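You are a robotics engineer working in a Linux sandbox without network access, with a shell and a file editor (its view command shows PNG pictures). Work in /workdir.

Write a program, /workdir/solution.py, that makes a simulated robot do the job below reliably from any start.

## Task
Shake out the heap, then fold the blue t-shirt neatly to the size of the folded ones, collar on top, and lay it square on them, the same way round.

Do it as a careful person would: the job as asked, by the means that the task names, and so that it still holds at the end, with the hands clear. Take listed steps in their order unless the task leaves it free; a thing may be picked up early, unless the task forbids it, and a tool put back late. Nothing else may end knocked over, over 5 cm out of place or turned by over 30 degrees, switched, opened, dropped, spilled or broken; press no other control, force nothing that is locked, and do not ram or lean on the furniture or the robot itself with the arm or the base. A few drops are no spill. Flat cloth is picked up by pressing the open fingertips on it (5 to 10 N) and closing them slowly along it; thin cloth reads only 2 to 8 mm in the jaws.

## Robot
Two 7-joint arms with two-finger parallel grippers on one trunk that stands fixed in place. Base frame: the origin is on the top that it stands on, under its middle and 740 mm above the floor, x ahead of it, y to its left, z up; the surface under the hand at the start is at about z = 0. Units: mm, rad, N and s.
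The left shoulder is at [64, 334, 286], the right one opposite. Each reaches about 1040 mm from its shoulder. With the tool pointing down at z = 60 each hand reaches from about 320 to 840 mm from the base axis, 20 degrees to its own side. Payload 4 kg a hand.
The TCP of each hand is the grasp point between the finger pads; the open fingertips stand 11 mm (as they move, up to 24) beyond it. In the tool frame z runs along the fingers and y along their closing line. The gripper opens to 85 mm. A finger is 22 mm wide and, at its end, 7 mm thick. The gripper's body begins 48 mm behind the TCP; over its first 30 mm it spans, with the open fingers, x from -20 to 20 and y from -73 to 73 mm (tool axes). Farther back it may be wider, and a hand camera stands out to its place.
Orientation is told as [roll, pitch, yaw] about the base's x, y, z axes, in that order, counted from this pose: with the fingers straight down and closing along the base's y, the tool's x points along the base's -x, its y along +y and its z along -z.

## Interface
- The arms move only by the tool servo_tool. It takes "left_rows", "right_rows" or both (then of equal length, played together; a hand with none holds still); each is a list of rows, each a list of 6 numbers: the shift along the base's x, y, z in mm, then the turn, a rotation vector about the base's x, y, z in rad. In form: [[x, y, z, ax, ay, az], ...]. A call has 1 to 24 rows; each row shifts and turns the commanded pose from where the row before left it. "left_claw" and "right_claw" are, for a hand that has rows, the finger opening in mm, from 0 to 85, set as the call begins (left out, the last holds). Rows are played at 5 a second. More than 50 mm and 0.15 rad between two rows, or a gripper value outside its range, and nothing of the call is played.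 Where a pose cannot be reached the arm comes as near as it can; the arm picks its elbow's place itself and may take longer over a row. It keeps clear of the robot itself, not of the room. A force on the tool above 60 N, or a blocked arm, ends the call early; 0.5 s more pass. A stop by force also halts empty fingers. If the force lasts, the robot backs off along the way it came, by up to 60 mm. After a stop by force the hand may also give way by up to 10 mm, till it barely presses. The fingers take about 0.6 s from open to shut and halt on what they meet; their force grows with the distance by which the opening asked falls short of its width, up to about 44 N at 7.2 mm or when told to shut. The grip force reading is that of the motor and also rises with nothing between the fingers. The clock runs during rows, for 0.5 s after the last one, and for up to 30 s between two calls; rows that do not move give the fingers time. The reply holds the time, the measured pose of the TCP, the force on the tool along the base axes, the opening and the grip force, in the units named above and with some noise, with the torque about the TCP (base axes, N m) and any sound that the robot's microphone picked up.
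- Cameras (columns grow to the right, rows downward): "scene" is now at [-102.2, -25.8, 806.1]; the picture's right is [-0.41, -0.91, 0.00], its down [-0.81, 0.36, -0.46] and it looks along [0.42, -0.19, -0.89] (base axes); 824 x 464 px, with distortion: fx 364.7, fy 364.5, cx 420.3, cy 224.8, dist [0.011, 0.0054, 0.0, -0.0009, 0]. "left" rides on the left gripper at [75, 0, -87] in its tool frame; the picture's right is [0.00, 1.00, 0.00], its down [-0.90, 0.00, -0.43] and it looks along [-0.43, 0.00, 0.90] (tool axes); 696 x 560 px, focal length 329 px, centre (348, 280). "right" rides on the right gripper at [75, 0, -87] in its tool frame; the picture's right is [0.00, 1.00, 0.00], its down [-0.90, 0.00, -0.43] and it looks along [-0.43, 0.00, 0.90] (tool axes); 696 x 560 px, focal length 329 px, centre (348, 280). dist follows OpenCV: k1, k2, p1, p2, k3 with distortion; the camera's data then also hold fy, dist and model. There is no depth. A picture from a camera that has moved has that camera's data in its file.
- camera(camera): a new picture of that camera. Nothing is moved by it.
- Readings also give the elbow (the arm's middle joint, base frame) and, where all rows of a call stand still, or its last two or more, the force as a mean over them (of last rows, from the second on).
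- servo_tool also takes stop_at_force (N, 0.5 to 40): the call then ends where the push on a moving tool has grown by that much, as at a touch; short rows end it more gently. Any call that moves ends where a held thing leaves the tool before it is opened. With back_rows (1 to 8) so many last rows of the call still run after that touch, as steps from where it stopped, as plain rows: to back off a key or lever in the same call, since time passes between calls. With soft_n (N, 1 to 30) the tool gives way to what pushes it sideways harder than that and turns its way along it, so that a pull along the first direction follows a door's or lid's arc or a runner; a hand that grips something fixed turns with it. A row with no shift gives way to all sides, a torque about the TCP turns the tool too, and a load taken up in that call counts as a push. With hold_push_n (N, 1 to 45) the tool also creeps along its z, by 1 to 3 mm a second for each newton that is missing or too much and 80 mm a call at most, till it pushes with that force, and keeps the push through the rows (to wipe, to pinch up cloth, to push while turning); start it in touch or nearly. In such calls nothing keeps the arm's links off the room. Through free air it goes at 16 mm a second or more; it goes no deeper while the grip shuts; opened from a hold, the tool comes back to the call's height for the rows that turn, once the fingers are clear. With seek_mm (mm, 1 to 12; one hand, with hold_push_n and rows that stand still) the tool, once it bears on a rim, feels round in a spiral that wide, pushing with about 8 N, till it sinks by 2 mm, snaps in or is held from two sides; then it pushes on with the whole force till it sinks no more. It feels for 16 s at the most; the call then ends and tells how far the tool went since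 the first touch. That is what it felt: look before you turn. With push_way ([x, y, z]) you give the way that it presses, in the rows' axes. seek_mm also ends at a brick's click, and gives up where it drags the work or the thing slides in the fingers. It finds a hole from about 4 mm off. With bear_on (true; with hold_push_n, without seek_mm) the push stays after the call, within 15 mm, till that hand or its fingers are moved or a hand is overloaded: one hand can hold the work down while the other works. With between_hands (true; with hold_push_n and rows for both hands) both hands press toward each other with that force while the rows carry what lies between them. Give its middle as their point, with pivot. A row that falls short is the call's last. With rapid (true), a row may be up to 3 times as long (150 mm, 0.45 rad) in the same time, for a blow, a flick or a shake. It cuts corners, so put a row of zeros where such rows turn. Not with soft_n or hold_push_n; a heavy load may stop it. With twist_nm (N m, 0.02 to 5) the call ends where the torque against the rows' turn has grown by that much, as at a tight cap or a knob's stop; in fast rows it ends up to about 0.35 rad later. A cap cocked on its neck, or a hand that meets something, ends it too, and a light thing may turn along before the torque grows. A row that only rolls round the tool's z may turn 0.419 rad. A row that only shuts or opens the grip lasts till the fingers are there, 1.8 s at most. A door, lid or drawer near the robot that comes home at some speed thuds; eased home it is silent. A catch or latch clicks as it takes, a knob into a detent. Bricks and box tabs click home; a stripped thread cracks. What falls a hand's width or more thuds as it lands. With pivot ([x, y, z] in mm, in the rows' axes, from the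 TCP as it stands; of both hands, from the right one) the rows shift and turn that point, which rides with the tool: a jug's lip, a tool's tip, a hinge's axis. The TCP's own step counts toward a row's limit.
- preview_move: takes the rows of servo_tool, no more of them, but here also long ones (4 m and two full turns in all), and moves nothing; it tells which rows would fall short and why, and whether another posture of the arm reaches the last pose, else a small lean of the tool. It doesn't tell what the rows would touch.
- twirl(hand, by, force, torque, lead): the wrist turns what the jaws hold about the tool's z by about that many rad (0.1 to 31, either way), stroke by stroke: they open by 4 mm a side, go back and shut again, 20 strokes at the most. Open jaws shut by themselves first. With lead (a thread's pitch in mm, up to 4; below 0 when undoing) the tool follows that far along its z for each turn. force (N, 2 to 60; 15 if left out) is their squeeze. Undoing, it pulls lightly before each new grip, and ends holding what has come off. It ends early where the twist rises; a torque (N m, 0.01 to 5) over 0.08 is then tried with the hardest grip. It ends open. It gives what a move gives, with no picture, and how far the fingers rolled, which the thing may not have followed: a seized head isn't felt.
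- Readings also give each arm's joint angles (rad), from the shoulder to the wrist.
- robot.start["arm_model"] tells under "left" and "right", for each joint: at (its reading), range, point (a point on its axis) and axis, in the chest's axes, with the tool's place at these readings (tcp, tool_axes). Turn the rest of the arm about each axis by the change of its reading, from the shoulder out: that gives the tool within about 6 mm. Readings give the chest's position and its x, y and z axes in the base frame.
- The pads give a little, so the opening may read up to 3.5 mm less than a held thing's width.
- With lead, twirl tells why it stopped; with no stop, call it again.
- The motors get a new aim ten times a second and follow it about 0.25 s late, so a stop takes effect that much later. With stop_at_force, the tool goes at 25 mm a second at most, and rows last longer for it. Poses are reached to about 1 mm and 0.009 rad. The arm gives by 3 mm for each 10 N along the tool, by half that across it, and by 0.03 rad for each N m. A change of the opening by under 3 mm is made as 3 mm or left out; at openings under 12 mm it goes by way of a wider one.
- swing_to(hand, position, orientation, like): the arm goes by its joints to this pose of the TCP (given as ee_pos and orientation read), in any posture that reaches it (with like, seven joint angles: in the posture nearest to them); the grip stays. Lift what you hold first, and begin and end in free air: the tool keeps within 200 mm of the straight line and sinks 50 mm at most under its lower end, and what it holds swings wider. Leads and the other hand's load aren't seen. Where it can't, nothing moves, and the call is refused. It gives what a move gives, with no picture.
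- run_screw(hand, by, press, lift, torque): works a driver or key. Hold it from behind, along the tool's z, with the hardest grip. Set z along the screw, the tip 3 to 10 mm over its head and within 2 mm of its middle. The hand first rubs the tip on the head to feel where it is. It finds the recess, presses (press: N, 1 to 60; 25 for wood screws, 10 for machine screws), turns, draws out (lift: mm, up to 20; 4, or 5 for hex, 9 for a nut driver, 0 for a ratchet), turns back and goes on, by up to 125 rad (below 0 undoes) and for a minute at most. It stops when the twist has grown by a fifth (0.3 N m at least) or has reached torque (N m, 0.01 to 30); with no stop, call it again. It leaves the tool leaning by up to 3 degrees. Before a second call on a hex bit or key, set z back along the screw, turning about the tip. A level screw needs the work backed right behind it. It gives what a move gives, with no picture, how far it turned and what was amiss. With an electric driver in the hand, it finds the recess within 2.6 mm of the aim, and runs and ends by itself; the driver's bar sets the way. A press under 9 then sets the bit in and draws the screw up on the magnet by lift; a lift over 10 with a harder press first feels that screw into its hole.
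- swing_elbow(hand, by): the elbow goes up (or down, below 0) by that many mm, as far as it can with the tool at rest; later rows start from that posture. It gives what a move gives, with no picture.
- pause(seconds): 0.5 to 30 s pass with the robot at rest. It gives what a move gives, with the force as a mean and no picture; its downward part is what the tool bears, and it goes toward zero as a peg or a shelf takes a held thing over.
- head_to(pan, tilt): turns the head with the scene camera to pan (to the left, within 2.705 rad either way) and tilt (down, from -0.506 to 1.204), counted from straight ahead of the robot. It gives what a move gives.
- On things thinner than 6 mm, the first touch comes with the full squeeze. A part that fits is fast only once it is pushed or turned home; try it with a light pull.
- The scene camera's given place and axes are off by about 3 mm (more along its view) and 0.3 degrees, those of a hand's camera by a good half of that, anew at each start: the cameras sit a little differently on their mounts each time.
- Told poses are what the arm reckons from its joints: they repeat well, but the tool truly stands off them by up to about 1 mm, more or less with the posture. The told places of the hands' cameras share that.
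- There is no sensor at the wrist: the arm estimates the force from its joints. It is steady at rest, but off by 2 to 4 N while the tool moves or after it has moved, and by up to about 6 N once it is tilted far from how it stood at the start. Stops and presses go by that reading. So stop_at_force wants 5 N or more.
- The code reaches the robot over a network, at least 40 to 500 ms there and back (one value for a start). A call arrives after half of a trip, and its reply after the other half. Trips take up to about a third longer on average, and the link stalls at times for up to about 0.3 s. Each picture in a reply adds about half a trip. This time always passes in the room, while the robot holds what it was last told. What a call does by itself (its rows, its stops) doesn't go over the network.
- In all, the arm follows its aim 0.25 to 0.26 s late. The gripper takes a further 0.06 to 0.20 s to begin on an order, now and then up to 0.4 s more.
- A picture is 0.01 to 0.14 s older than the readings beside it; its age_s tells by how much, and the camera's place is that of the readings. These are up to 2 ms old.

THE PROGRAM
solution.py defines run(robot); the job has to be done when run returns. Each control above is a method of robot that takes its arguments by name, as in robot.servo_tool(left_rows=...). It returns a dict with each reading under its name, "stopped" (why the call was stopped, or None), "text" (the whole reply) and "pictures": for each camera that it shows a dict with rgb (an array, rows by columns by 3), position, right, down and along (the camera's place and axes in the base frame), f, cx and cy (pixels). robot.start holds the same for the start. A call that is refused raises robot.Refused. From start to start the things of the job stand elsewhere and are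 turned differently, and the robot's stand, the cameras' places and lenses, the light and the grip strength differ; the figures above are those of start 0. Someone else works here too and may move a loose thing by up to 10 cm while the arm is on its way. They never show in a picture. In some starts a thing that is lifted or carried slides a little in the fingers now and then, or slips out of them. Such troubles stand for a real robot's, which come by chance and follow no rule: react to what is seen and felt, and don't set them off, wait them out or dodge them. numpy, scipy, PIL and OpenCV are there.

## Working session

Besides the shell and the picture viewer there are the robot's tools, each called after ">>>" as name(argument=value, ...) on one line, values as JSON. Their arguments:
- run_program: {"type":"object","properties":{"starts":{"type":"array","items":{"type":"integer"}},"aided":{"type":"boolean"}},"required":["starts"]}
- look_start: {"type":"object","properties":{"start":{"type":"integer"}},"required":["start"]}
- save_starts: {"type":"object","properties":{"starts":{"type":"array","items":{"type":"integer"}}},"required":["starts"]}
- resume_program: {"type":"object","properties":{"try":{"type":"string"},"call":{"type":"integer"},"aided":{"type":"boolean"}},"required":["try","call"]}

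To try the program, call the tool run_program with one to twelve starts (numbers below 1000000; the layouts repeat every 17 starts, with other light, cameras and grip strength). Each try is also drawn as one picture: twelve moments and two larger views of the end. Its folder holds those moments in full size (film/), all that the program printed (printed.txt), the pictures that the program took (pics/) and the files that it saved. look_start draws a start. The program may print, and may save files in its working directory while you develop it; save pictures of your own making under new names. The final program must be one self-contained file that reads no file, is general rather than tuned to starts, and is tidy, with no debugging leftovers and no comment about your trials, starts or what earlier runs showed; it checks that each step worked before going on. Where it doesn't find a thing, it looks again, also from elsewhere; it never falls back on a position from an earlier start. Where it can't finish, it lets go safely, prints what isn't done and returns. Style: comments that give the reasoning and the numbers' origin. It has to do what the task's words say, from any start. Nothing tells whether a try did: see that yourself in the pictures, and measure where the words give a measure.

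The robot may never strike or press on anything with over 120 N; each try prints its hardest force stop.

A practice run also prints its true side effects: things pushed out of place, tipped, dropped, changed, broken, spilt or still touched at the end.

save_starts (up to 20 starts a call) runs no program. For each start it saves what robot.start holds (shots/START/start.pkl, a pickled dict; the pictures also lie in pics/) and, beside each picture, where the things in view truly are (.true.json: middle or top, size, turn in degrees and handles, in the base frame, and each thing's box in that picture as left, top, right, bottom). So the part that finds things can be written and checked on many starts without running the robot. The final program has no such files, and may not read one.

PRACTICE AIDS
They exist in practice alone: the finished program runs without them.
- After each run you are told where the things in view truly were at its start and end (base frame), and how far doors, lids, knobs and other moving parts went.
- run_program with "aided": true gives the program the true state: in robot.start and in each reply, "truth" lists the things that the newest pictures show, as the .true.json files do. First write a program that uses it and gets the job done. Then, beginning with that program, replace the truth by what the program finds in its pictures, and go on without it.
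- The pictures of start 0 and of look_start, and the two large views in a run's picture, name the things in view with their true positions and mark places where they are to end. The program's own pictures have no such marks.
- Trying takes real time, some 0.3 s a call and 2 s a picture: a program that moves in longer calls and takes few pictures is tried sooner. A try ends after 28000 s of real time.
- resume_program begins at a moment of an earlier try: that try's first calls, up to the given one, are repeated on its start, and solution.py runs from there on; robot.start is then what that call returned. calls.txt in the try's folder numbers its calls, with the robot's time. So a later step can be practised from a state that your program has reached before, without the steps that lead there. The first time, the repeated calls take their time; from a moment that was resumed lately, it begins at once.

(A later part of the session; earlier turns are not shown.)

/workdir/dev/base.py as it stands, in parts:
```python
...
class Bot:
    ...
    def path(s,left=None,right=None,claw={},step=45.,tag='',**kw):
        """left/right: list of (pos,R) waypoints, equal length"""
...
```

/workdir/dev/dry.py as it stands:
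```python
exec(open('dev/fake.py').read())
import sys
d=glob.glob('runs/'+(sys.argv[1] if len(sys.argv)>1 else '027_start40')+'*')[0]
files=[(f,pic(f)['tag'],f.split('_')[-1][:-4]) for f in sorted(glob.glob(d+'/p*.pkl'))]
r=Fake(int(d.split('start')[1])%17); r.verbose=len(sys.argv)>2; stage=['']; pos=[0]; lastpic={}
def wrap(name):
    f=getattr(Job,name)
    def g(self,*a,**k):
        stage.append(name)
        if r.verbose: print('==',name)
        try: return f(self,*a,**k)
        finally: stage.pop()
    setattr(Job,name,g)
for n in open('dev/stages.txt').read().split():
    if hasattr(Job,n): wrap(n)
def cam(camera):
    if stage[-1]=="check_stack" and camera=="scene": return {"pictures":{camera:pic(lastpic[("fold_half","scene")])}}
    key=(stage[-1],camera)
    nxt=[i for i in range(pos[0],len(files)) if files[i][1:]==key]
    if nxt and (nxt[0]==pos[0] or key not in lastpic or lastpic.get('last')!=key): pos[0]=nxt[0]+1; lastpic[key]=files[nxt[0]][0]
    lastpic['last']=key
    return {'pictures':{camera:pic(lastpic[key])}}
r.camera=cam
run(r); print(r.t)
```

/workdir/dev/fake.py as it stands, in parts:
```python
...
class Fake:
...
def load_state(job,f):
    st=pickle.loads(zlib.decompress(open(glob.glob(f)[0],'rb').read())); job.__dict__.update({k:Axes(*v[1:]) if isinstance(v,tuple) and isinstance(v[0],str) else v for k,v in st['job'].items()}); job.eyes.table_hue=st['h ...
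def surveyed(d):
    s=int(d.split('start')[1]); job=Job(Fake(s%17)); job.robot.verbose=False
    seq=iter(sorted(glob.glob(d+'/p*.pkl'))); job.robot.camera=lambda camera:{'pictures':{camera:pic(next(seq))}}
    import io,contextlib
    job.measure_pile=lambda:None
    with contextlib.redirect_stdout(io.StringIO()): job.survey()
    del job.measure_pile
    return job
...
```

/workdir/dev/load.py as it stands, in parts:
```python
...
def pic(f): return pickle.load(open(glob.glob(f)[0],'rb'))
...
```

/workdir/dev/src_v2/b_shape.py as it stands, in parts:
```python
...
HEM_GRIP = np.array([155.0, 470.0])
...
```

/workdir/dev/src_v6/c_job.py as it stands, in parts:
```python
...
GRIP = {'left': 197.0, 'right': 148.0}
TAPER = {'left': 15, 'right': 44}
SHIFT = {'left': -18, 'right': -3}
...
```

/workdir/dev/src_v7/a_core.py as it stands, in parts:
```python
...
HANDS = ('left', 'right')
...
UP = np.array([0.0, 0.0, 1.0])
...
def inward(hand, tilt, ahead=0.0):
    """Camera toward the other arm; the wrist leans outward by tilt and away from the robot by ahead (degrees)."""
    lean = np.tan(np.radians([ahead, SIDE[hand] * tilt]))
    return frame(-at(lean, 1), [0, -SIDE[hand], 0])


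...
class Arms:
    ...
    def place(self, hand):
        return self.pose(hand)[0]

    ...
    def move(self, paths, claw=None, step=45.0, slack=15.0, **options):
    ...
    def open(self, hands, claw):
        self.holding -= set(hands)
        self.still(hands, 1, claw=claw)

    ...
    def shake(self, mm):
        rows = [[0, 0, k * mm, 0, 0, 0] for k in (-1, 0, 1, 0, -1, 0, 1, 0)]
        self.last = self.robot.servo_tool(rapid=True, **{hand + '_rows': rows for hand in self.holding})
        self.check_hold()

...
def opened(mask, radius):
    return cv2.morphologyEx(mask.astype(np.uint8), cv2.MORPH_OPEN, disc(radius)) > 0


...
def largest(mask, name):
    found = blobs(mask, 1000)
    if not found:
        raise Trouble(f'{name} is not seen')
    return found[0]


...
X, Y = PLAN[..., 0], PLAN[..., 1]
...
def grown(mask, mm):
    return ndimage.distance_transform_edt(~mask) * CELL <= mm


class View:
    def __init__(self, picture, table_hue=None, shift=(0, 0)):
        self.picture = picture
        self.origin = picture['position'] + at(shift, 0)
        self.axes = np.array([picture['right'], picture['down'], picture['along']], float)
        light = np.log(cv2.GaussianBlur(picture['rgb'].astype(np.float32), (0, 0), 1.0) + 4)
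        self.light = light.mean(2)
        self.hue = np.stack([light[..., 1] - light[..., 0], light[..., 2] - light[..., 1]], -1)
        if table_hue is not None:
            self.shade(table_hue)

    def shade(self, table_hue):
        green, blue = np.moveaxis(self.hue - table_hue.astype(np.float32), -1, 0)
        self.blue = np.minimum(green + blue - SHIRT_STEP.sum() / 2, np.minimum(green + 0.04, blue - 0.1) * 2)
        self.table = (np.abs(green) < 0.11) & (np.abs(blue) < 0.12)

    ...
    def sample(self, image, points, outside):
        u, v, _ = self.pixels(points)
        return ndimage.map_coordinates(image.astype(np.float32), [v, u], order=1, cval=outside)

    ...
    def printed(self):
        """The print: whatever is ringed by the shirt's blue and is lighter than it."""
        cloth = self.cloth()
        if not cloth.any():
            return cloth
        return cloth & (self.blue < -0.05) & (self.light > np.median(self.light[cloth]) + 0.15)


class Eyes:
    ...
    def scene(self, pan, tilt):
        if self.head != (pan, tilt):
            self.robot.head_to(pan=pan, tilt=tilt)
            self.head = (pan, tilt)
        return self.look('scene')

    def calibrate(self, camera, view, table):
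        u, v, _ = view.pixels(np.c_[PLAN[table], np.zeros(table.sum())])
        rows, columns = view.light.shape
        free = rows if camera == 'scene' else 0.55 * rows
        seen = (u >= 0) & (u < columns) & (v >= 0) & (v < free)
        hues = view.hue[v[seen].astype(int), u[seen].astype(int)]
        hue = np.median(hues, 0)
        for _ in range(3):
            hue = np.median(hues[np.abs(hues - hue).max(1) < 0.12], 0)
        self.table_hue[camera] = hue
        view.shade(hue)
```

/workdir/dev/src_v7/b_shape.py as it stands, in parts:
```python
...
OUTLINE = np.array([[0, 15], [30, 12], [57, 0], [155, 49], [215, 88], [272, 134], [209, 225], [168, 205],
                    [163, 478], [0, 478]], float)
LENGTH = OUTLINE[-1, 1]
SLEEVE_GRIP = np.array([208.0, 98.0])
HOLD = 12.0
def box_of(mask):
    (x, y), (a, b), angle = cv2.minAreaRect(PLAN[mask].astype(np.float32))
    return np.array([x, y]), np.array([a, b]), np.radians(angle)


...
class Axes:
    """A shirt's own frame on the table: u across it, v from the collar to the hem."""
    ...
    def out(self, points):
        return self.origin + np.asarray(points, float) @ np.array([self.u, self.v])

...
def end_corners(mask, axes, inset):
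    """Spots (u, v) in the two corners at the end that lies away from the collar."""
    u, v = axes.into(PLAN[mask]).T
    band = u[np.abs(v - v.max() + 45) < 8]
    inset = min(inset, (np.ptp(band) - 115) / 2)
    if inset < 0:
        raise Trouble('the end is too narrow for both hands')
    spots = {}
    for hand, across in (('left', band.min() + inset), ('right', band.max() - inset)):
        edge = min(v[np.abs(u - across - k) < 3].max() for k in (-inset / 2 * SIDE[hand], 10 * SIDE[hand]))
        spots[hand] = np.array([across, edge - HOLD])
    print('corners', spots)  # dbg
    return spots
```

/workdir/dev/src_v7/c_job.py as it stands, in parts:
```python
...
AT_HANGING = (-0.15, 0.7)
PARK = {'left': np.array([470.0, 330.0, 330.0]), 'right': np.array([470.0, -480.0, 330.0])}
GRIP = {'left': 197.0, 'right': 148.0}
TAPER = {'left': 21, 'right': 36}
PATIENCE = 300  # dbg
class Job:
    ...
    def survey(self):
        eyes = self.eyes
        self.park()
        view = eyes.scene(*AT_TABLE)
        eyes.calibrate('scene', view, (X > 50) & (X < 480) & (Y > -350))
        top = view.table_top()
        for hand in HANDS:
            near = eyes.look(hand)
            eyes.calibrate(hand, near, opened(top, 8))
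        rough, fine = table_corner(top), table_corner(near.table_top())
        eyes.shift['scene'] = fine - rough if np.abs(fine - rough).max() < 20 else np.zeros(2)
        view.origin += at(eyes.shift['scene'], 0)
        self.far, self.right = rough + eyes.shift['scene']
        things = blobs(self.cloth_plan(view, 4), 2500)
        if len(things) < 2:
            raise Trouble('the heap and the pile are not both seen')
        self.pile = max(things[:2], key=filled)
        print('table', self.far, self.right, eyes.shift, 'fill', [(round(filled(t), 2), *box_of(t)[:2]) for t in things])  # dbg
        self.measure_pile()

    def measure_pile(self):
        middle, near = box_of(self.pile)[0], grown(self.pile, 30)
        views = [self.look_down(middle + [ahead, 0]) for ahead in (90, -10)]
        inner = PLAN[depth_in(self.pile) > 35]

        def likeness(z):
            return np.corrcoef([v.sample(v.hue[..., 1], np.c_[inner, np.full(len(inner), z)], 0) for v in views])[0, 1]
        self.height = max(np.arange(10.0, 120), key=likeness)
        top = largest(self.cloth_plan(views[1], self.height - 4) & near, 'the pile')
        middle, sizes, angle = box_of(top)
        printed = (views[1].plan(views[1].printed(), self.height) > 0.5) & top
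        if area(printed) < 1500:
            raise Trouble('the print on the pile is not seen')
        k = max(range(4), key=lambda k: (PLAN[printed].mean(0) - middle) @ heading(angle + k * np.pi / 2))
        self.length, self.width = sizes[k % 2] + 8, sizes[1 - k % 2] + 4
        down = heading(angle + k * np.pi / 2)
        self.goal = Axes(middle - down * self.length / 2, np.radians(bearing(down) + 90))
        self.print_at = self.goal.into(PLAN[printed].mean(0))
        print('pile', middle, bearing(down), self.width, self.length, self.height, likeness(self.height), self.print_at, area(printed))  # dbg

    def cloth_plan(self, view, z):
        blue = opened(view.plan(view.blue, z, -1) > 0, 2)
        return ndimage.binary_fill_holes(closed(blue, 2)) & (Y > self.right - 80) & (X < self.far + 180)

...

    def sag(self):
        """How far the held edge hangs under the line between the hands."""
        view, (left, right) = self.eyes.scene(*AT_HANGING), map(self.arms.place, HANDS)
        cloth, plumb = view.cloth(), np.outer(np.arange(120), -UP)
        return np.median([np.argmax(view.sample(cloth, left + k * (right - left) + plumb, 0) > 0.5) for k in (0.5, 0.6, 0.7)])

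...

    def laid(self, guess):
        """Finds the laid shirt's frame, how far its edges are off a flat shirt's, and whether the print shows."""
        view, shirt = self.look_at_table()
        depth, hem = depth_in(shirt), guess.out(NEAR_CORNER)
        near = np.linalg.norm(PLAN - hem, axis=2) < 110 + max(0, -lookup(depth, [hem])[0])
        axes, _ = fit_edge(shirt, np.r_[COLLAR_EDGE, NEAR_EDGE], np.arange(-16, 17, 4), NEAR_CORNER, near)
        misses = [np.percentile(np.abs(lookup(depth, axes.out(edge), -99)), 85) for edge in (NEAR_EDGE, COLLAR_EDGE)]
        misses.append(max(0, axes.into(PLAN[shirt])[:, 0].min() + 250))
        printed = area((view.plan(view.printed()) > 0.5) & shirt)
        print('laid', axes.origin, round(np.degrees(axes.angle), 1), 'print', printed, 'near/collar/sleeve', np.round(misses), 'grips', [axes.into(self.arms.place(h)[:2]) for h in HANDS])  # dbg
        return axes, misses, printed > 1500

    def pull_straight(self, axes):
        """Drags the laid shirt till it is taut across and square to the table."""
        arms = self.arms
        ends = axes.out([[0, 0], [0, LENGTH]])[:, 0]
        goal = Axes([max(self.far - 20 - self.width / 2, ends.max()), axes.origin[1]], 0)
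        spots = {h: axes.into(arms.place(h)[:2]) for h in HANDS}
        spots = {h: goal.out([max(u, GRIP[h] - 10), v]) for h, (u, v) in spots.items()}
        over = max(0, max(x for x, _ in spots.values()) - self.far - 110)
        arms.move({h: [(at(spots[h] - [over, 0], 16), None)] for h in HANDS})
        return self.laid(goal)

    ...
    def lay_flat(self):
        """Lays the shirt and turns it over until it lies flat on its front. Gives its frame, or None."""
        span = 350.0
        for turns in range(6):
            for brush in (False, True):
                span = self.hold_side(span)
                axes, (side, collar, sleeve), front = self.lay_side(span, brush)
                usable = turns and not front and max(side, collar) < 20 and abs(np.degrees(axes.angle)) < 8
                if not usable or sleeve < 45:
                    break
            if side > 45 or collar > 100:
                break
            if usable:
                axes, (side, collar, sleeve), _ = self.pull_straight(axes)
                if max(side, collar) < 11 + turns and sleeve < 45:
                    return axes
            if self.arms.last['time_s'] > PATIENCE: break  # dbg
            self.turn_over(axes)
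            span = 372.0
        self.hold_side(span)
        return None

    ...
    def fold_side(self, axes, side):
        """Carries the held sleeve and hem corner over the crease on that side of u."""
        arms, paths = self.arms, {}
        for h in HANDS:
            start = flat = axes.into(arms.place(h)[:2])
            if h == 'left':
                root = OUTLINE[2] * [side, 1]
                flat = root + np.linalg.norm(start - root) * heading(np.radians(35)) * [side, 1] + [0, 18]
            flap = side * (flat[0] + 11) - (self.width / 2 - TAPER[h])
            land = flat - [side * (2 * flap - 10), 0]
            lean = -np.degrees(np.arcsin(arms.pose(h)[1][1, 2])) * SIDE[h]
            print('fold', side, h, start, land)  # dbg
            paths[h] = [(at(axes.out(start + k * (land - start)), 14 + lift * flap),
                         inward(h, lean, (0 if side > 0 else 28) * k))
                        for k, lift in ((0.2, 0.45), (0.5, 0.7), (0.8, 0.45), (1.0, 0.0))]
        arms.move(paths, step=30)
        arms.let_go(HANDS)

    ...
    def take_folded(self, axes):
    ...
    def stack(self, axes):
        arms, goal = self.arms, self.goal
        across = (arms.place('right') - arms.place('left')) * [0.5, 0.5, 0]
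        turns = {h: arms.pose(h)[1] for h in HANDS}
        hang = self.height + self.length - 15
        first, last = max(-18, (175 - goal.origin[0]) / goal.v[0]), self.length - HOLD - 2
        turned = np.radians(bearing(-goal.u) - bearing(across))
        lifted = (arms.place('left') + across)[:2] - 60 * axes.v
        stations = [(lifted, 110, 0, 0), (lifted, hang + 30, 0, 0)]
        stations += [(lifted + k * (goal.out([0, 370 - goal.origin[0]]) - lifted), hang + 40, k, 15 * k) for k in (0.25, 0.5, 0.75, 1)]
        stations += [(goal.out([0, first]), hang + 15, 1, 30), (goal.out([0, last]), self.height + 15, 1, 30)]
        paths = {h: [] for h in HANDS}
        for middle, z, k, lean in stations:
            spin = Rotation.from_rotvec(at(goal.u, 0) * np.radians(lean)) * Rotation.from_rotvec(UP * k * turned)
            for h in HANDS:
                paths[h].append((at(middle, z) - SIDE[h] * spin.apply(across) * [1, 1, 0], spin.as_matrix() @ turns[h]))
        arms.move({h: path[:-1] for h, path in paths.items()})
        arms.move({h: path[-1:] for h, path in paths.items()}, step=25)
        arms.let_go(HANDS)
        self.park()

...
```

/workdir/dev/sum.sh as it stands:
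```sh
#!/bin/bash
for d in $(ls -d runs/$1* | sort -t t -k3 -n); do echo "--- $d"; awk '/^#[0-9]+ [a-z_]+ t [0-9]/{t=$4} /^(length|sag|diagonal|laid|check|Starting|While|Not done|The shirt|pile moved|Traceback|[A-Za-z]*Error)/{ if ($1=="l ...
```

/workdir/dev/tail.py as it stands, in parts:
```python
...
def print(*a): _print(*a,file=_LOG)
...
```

```bash
cd /workdir && python3 - <<'P'
def sub(f,a,b):
    s=open(f).read(); assert s.count(a)==1,(f,a,s.count(a)); open(f,'w').write(s.replace(a,b))
def span(f,a,b,new):
    s=open(f).read(); i=s.index(a); j=s.index(b,i); open(f,'w').write(s[:i]+new+s[j:])
J='src/c_job.py'; A='src/a_core.py'; B='src/b_shape.py'
sub(A,"""        self.light = light.mean(2)
""","""        self.light = light.mean(2)
        self.clipped = light > np.log(250)
""")
sub(A,"""        self.table = (np.abs(green)""","""        glare = self.hue.sum(2) - max(table_hue.sum(), 0) - 0.15
        self.blue = np.where(self.clipped[..., 1] | self.clipped[..., 2], glare, self.blue)
        self.table = (np.abs(green)""")
sub(A,"""        return cloth & (self.blue < -0.05) & (self.light > np.median(self.light[cloth]) + 0.15)""",
"""        return cloth & (self.blue < -0.05) & ((self.light > np.median(self.light[cloth]) + 0.15) | self.clipped[..., 0])""")
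sub(A,"""        hues = view.hue[v[seen].astype(int), u[seen].astype(int)]
""","""        pixels = v[seen].astype(int), u[seen].astype(int)
        hues, sound = view.hue[pixels], ~view.clipped[pixels].any(1)
        hues = hues[sound] if sound.mean() > 0.5 else hues[hues[:, 0] > -hues[:, 1] - 0.2]
""")
sub(J,"""        middle, near = box_of(self.pile)[0], grown(self.pile, 30)
""","""        middle, near = box_of(self.pile)[0], grown(self.pile, 30) & ~grown(beside, 6)
""")
sub(J,"def measure_pile(self):","def measure_pile(self, beside):")
sub(J,"top = largest(self.cloth_plan(views[1], self.height - 4) & near, 'the pile')","top = largest(opened(self.cloth_plan(views[1], self.height - 4) & near, 4), 'the pile')")
sub(J,"""        self.pile = max(things[:2], key=filled)
""","""        heap, self.pile = sorted(things[:2], key=filled)
""")
sub(J,"""  # dbg
        self.measure_pile()
""","""  # dbg
        self.measure_pile(heap)
""")
sub(J,"""        self.measure_pile()
""","""        self.measure_pile(shirt)
""")
sub(J,"TAPER = {'left': 21, 'right': 36}","TAPER = {'left': 15, 'right': 44}")
sub(J,"[side, 1] + [0, 18]","[side, 1] + [0, 22]")
sub(B,"(np.ptp(band) - 115) / 2","(np.ptp(band) - 108) / 2")
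sub(J,"self.length - HOLD - 2","self.length - HOLD - 5")
span(J,"    def sag(self):","    def laid(self",'''    def drape(self):
        """How far the held edge sags under the line between the hands, and the lower hem corner under the armpit."""
        view, (left, right) = self.eyes.scene(*AT_HANGING), map(self.arms.place, HANDS)
        cloth, plumb = view.cloth(), np.outer(np.arange(480), -UP)
        sag = np.median([np.argmax(view.sample(cloth, left + k * (right - left) + plumb, 0) > 0.5) for k in (0.5, 0.6, 0.7)])
        sheet = view.sample(cloth, right + np.outer(np.arange(-60, 231, 10), [0, 1, 0])[:, None] + plumb, 0) > 0.5
        lowest = (largest(sheet, 'the hanging shirt') * np.arange(480)).max(1)
        return sag, lowest[:13].max() - lowest[16:].min()

    def hold_side(self, span, rise, lift_at=400):
        """Holds the shirt up by sleeve and hem, spreads the hands till it is taut and shakes it. Gives the span."""
        arms = self.arms

        def spread():
            return {'left': [([400, span - 335, 500 + rise], inward('left', 40))], 'right': [([400, -335, 500], inward('right', 40))]}
        arms.move({h: [([lift_at, arms.place(h)[1], path[0][0][2] - 170], inward(h, 30))] + path for h, path in spread().items()})
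        for tries in range(4):
            arms.shake(60)
            sag, droop = self.drape()
            print('sag', sag, span, 'droop', droop, 'rise', rise)  # dbg
            wider = min(5 + 8 * sag ** 2 / (3 * span), 22) if sag >= 15 and tries < 2 else 0
            lower = min(droop / 5, 25, rise + 10) if droop > (50 if tries else 65) and tries < 3 else 0
            if not wider and not lower:
                break
            span, rise = span + wider, rise - lower
            arms.move(spread())
        return span, rise

    def lay_side(self, span, rise, brush=False):
        collar = min(Y[self.pile].min() - 10, self.right + LENGTH + 45)
        foot = np.clip(self.far - 360, 165, 200)
        stations = [(150, -28), (160, 30), (300, 45), (300, -28)] * brush
        stations += [(90, -28), (105, 10), (foot, 40), (foot + 155, 190)]
        nearest, ahead = {'left': 90, 'right': 195}, {'left': 0.04, 'right': 0.075}
        places = {}
        for h in HANDS:
            drop = HEM_GRIP + rise * (h == 'left') + OUTLINE[:, 0].max()
            places[h] = np.array([(max(x, nearest[h]), collar - SLEEVE_GRIP[1], drop - down)
                                  for x, down in stations + [(foot + drop - 46, drop - 16)]])
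        offset = ((places['left'] - places['right']) ** 2).sum(1)
        places['right'][:, 1] -= np.sqrt(span ** 2 + rise ** 2 - offset)
        self.arms.move({h: [(p, inward(h, 15 + p[2] / 20, ahead[h] * p[2] - 10)) for p in places[h]] for h in HANDS})
        return self.laid(Axes([foot + 230, collar - 15], 0))

''')
sub(J,"GRIP = {'left': 197.0, 'right': 148.0}","HEM_GRIP = 148.0\nRISE = 49.0")
sub(J,"def pull_straight(self, axes):","def pull_straight(self, axes, rise):")
sub(J,"max(u, GRIP[h] - 10)","max(u, HEM_GRIP + rise * (h == 'left') - 10)")
sub(J,"        span = 350.0\n","        span, rise, lift_at = 350.0, RISE, 400\n")
sub(J,"""                span = self.hold_side(span)
                axes, (side, collar, sleeve), front = self.lay_side(span, brush)""","""                span, rise = self.hold_side(span, rise, 400 if brush else lift_at)
                axes, (side, collar, sleeve), front = self.lay_side(span, rise, brush)""")
sub(J,"self.pull_straight(axes)","self.pull_straight(axes, rise)")
sub(J,"            span = 372.0\n        self.hold_side(span)\n","            span, rise, lift_at = 372.0, RISE, 200\n        self.hold_side(span, rise)\n")
P
sed -i 's/job.measure_pile=lambda:None/job.measure_pile=lambda *a:None/' dev/fake.py
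sed -i 's/if ($1=="length") printf "L%d ",$2; else if ($1=="sag") printf "s%d@%d ",$2,$3;/if ($1=="length") printf "L%d ",$2; else if ($1=="sag") printf "s%d@%d,d%d@%d ",$2,$3,$5,$7;/; s/cut -c1-170/cut -c1-200/' dev/sum.sh
cat > dev/piles.py <<'E'
exec(open('dev/fake.py').read())
import glob,sys,io,contextlib
for d in sorted(sum((glob.glob('runs/'+r+'*') for r in sys.argv[1:]),[])):
    s=int(d.split('start')[1]); job=Job(Fake(s%17)); job.robot.verbose=False
    fs=sorted(glob.glob(d+'/p*.pkl')); seq=iter(fs); job.robot.camera=lambda camera:{'pictures':{camera:pic(next(seq))}}
    def truth(f):
        T=[a for a in pic(f)['alltruth'] if a['name'].startswith('folded') and a['centre'][2]>20][0]
        return 'centre',job.goal.out([0,job.length/2])-T['centre'][:2],'yaw %.1f'%((np.degrees(job.goal.angle)-T['yaw']+45)%90-45),'size %.0f %.0f h %.0f'%(job.width,job.length,job.height),job.print_at
    with contextlib.redirect_stdout(io.StringIO()): job.survey()
    print(d[5:],*truth(fs[4]),job.eyes.table_hue['left']*100,end='')
    for sf in glob.glob(d+'/s*_take_folded.st')[:1]:
        st=load_state(job,sf); n=int(sf.split('/s')[-1][:3]); fs=[f for f in fs if int(f.split('/p')[-1][:3])>n]; seq=iter(fs)
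        job.arms.pinch=lambda *a:None
        try:
            with contextlib.redirect_stdout(io.StringIO()): job.take_folded(Axes(*st['args'][0][1:]))
            print(' | ',*truth(fs[3]),end='')
        except Trouble as e: print(' | ',e,end='')
    print()
E
python3 dev/piles.py 028 029; python3 dev/dry.py 029_start70 2>&1 | grep -v 'gap [0-9][0-9] LIMIT \[\]' | head -40
```

```text
028_start46 centre [ 0. -2.] yaw -3.0 size 214 240 h 34 [ -6.2 154.6] [ 22.4 -15.7] |  centre [ 0. -2.] yaw -3.0 size 214 240 h 34 [ -6.1 154.2]
028_start47 centre [-2. -1.] yaw -1.0 size 212 240 h 33 [ -7.7 154.7] [ 16.1 -18.7] |  centre [-2. -1.] yaw -1.0 size 212 240 h 33 [ -7.9 154.8]
028_start48 centre [1. 4.] yaw 2.0 size 210 244 h 34 [-12.7 156.6] [ 17.  -17.5]
028_start49 centre [1.8 4.4] yaw -0.1 size 214 242 h 35 [ -9.1 154.8] [ 10.9 -21. ]
028_start50 centre [ 1.9 -0.6] yaw -0.5 size 215 242 h 30 [ -9.  155.4] [ 18.5 -14.5]
028_start51 centre [-0.4 -0.7] yaw -0.5 size 213 241 h 33 [ -8.9 155. ] [ 22.  -16.2]
028_start53 centre [-0.3 -1.8] yaw -1.7 size 215 241 h 33 [ -8.4 154.7] [ 19.4 -15.8] |  centre [-0.6 -1.4] yaw -1.3 size 214 241 h 33 [ -8.2 155.2]
028_start54 centre [ 0. -1.] yaw 1.0 size 210 244 h 40 [-12.1 156.9] [ 19.  -15.4] |  centre [ 1. -1.] yaw 1.0 size 210 242 h 40 [-12.  155.5]
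028_start55 centre [0.8 2.1] yaw -0.9 size 215 241 h 30 [ -7.8 155.2] [ 20.1 -13.8]
028_start58 centre [-0.3 -1.8] yaw -1.4 size 213 241 h 42 [ -9.1 154.5] [ 20.1 -11.8] |  centre [ 0.1 -1.5] yaw -1.2 size 214 241 h 41 [ -9.4 154.8]
028_start59 centre [-0.8 -0.3] yaw -1.1 size 214 242 h 38 [ -8.4 154.6] [ 12.3 -22.7] |  centre [-0.8 -0.5] yaw -1.3 size 215 242 h 37 [ -8.2 154.7]
028_start61 centre [1.9 1.1] yaw -1.3 size 215 242 h 35 [ -9.2 155.3] [ 19.9 -17.9]
029_start62 centre [ 3.6 -2.1] yaw -1.0 size 215 242 h 33 [ -8.8 154.8] [ 21.9 -18.5]
029_start63 centre [ 0.7 -1.1] yaw -1.9 size 213 240 h 37 [ -7.3 153.9] [ 21.1 -15.5] |  centre [ 0.7 -0.7] yaw -1.9 size 215 240 h 35 [ -7.7 154.4]
029_start64 centre [ 2. -1.] yaw -1.0 size 212 240 h 32 [ -8.6 154.2] [ 25.6 -12.6] |  centre [ 2. -1.] yaw -1.0 size 212 240 h 31 [ -8.  154.2]
029_start65 centre [3. 4.] yaw 2.0 size 210 244 h 37 [-13.  156.9] [ 18.1 -17.1] |  centre [3. 4.] yaw 2.0 size 210 244 h 36 [-12.8 157.2]
029_start66 centre [ 0.  -1.6] yaw -1.0 size 214 241 h 40 [ -8.3 154.3] [ 19.8 -16.7]
029_start67 centre [-2.  -3.5] yaw -1.2 size 215 241 h 35 [ -7.9 154.8] [ 18.1 -14.3] |  centre [-2.1 -3.6] yaw -1.3 size 214 240 h 36 [ -7.8 154.4]
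029_start68 centre [1.1 2.3] yaw -1.9 size 215 240 h 33 [ -7.9 154.4] [ 17.9 -13. ] |  centre [1.4 2.3] yaw -1.5 size 213 239 h 35 [ -8.1 153.5]
029_start69 centre [1.  1.6] yaw -1.7 size 215 241 h 33 [ -7.6 154. ] [ 21.1 -18.5] |  centre [0.1 2.3] yaw -0.9 size 216 244 h 29 [ -8.7 155.8]
029_start70 centre [2.7 1.3] yaw -1.8 size 214 241 h 37 [ -7.7 154.5] [ 18.1 -18.1] |  centre [2.6 1.7] yaw -1.3 size 214 242 h 36 [ -8.6 155. ]
029_start71 centre [2. 1.] yaw 1.0 size 206 240 h 32 [-11.3 154.3] [ 0. -0.]
029_start72 centre [-1.6  2.6] yaw 0.6 size 214 244 h 33 [-10.4 156.2] [ 21.2 -14.4]
029_start73 centre [-0.6 -1.5] yaw -0.7 size 214 242 h 35 [ -8.7 154.5] [ 17.  -25.2]
table 550.0 -430.0 {'scene': array([ 8., -2.])} fill [(np.float64(0.91), array([390.6, 301.9]), array([232.7, 258.7])), (np.float64(0.77), array([ 240.3, -218.4]), array([185.7, 190.9]))]
pile [386.7 299.3] -6.8427734374999964 214.33102416992188 240.80975341796875 37.0 0.9992882949632012 [ -7.7 154.5] 8804.0
tip [380.  20. 582.] 576.9627354305092 spread [40. 36. 12.] 212
tip [380.  20. 583.] 576.9627354305092 spread [40. 36. 12.] 208
length 264.7084148422657
tip [448. -33. 363.] 357.9742208637365 spread [16. 56.  9.] 130
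tip [448. -33. 364.] 357.9742208637365 spread [16. 56.  9.] 126
length 483.70841484226565
diagonal 0.80746555 -1 [260.1 -21.2] 48.462978784389804 114620.0
sag 0.0 350.0 droop 7 rise 49.0
laid [421.   86.8] 5.1 print 9420.0 near/collar/sleeve [2. 8. 0.] grips [array([183. , 108.6]), array([102.9, 452.8])]
near {'left': array([-209.7,   95.1]), 'right': array([-147.5,  463.9])}
sag 10.0 372.0 droop 14 rise 49.0
laid [410.1  83.9] 0.1 print 0.0 near/collar/sleeve [1. 6. 0.] grips [array([202.6,  89.3]), array([152.8, 461.2])]
laid [422.   83.3] 0.1 print 0.0 near/collar/sleeve [2. 5. 0.] grips [array([203.3,  89. ]), array([152.9, 460.9])]
fold 1 left [203.3  89. ] [-25.  120.2]
fold 1 right [152.9 460.9] [-38.6 460.9]
near {'left': array([-236.5,  133. ]), 'right': array([-150.1,  462.5])}
fold -1 left [-236.5  133. ] [ 23.7 150.1]
fold -1 right [-150.1  462.5] [ -8.3 462.5]
outline v 3.0 487.0 
   near [-76. -78. -82. -82. -84. -84. -86. -86. -88. -88. -88. -88. -90. -90. -90. -90. -88. -89. -87. -85. -83. -79. -77.] 
   far  [90. 92. 94. 96. 94. 94. 94. 94. 96. 96. 96. 96. 94. 92. 90. 90. 86. 84. 81. 81. 81. 77. 75.]
corners {'left': array([-60.8, 469.6]), 'right': array([ 61.5, 463.1])}
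outline v -17.0 227.0 
   near [ -75.  -81.  -85.  -88.  -92.  -95.  -97. -101. -100. -104.  -93.] 
   far  [87. 89. 89. 92. 90. 93. 95. 96. 96. 94. 95.]
pile [386.6 299.7] -6.34018707275392 214.26162719726562 241.67311096191406 36.0 0.99916790242258 [ -8.6 155. ] 8820.0
corners {'left': array([-74. , 199.9]), 'right': array([ 67.9, 213. ])}
check over [ 0.2 -2.2  2.2 12.8] print off [-1.4 -8.1] 7848.0
The shirt lies folded on the pile.
197.2
```

```bash
cd /workdir && ls && wc -l src/*.py && cat dev/build.py && cat dev/tail.py
```

```text
dev
pics
runs
shots
solution.py
src
start0
  354 src/a_core.py
  138 src/b_shape.py
  481 src/c_job.py
  973 total
import sys,glob,base64,re,os
# build.py [experiment.py] [state.st ...]
src=''.join(open(f).read() for f in sorted(glob.glob('/workdir/src/*.py')))
exp=''; states=[]
for a in sys.argv[1:]:
    if a.endswith('.py'): exp+=open(a).read()
    if a.endswith('.st'):
        n=int(os.path.basename(a)[1:].split('_')[0]); t=0; d=os.path.dirname(a)
        for l in open(d+'/log.txt'):
            m=re.match(r'#(\d+) \w+ t ([\d.]+)',l)
            if m and int(m[1])<=n: t=float(m[2])
        states.append((t,n,int(d.split('start')[1]),base64.b64encode(open(a,'rb').read()).decode())); print(a,t,n)
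stages=open('/workdir/dev/stages.txt').read().split()
import pickle
st=pickle.load(open('/workdir/shots/0/start.pkl','rb'))
out=src+'\n'+exp+'\nSTAGES=%r\nSTATES=%r\nMODEL=%r\n'%(stages,states,{k:st[k] for k in('arm_model','chest position')})+open('/workdir/dev/tail.py').read()
open('/workdir/solution.py','w').write(out); compile(out,'s','exec'); print('built')

# ---------------- development wrapper ----------------
import time as _time, pickle as _pickle, base64 as _b64, traceback as _tb, zlib as _zlib
_LOG=open('log.txt','w',buffering=1); _print=print; _T0=_time.time()
np.set_printoptions(precision=1,suppress=True,linewidth=200)
def print(*a): _print(*a,file=_LOG)
class Proxy:
    def __init__(s,r,n0): s._r=r; s.start=r.start; s.Refused=r.Refused; s.n=n0; s.truth=None; s.last=r.start; s.stage=''
    def __getattr__(s,name):
        f=getattr(s._r,name)
        def call(**kw):
            s.n+=1
            try: rep=f(**kw)
            except s.Refused as e:
                print('#%d'%s.n,name,'REFUSED',e); raise
            if 'left_ee_pos' in rep: s.last=rep
            nrows=max([len(v) for k,v in kw.items() if k.endswith('_rows')]+[0])
            print('#%d'%s.n,name,'t',rep.get('time_s'),'real %.0f'%(_time.time()-_T0),{k:(v if not isinstance(v,list) else np.round(v,2).tolist()) for k,v in kw.items() if not k.endswith('_rows')},nrows,'STOP %s'%rep['stopped'] if rep.get('stopped') else '')
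            for h in('left','right'):
                if h+'_ee_pos' in rep and (h+'_rows' in kw or kw.get('hand')==h): print('     ',h[0],rep[h+'_ee_pos'],'F',rep.get(h+'_mean force') or rep[h+'_ft_force'],'op',rep[h+'_opening'],rep[h+'_grip_force'],np.round(rep[h+'_joint angles'],1).tolist())
            for l in rep['text'].split('\n'):
                if not l.startswith(('left_','right_','chest','head','time_s','truth','taken','left joints','right joints')) and l.strip(): print('      >>',l[:260])
            for t in rep.get('truth') or []:
                if t['name']=='blue t-shirt':
                    s.truth=t
                    if name=='camera': print('      truth',t['own_corners'],t['neck'],t['lies_open'],t['top_z'])
            for c,p in (rep.get('pictures') or {}).items():
                _pickle.dump(dict(p,truth=s.truth,alltruth=rep.get('truth'),tag=s.stage,hands={h:(s.last[h+'_ee_pos'],s.last[h+'_orientation']) for h in('left','right')}),open('p%03d_%s.pkl'%(s.n,c),'wb'))
            return rep
        return call
def _pack(x): return ('AXES',x.origin,x.angle) if isinstance(x,Axes) else x
def _unpack(x): return Axes(*x[1:]) if isinstance(x,tuple) and isinstance(x[0],str) and x[0]=='AXES' else x
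def _state(job):
    return dict(job={k:_pack(v) for k,v in job.__dict__.items() if k not in('robot','arms','eyes')},hue=job.eyes.table_hue,shift=job.eyes.shift,head=job.eyes.head,holding=job.arms.holding,aim=job.arms.aim)
def _wrap(name):
    f=getattr(Job,name)
    def g(self,*a,**k):
        r=self.robot; print('== %s @%d'%(name,r.n),[x for x in a if isinstance(x,(str,float,int))]); old=r.stage; r.stage=name
        try: open('s%03d_%s.st'%(r.n,name),'wb').write(_zlib.compress(_pickle.dumps(dict(_state(self),args=[('AXES',x.origin,x.angle) if isinstance(x,Axes) else x for x in a],kw=k))))
        except Exception as e: print('no state',e)
        try: return f(self,*a,**k)
        finally: r.stage=old
    setattr(Job,name,g)
for _n in STAGES:
    if hasattr(Job,_n): _wrap(_n)
_run=run
def run(robot):
    global START
    r=Proxy(robot,0); job=None
    try:
        if not STATES and 'experiment' not in globals(): _run(r)
        else:
            st={}
            if STATES:
                first=robot.start
                if 'left_ee_pos' not in first: first=r.pause(seconds=0.5)
                r.start=r.last=dict(first,**MODEL)
                def miss(s):
                    aim=_pickle.loads(_zlib.decompress(_b64.b64decode(s[3])))['aim']
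                    return abs(s[0]-first['time_s'])+sum(np.abs(aim[h][0]-first[h+'_ee_pos']).sum() for h in HANDS)/10
                t,n,START,blob=min(STATES,key=miss); r.n+=n; print('resumed',t,n,START,first['time_s'])
                st=_pickle.loads(_zlib.decompress(_b64.b64decode(blob)))
            job=Job(r)
            if st: job.__dict__.update({k:_unpack(v) for k,v in st['job'].items()}); job.eyes.table_hue=st['hue']; job.eyes.shift=st.get('shift',{}); job.eyes.head=st['head']; job.arms.holding=st['holding']; job.arms.aim=st['aim']
            experiment(job,*[Axes(*x[1:]) if isinstance(x,tuple) and x[0]=='AXES' else x for x in st.get('args',())])
    except Exception:
        print(_tb.format_exc()); _print(_tb.format_exc()[-300:])
    if job is not None: open('s%03d_end.st'%r.n,'wb').write(_zlib.compress(_pickle.dumps(dict(_state(job),args=(),kw={}))))
    _print('calls',r.n,'t',r.last.get('time_s'),'real %.0f'%(_time.time()-_T0))
```

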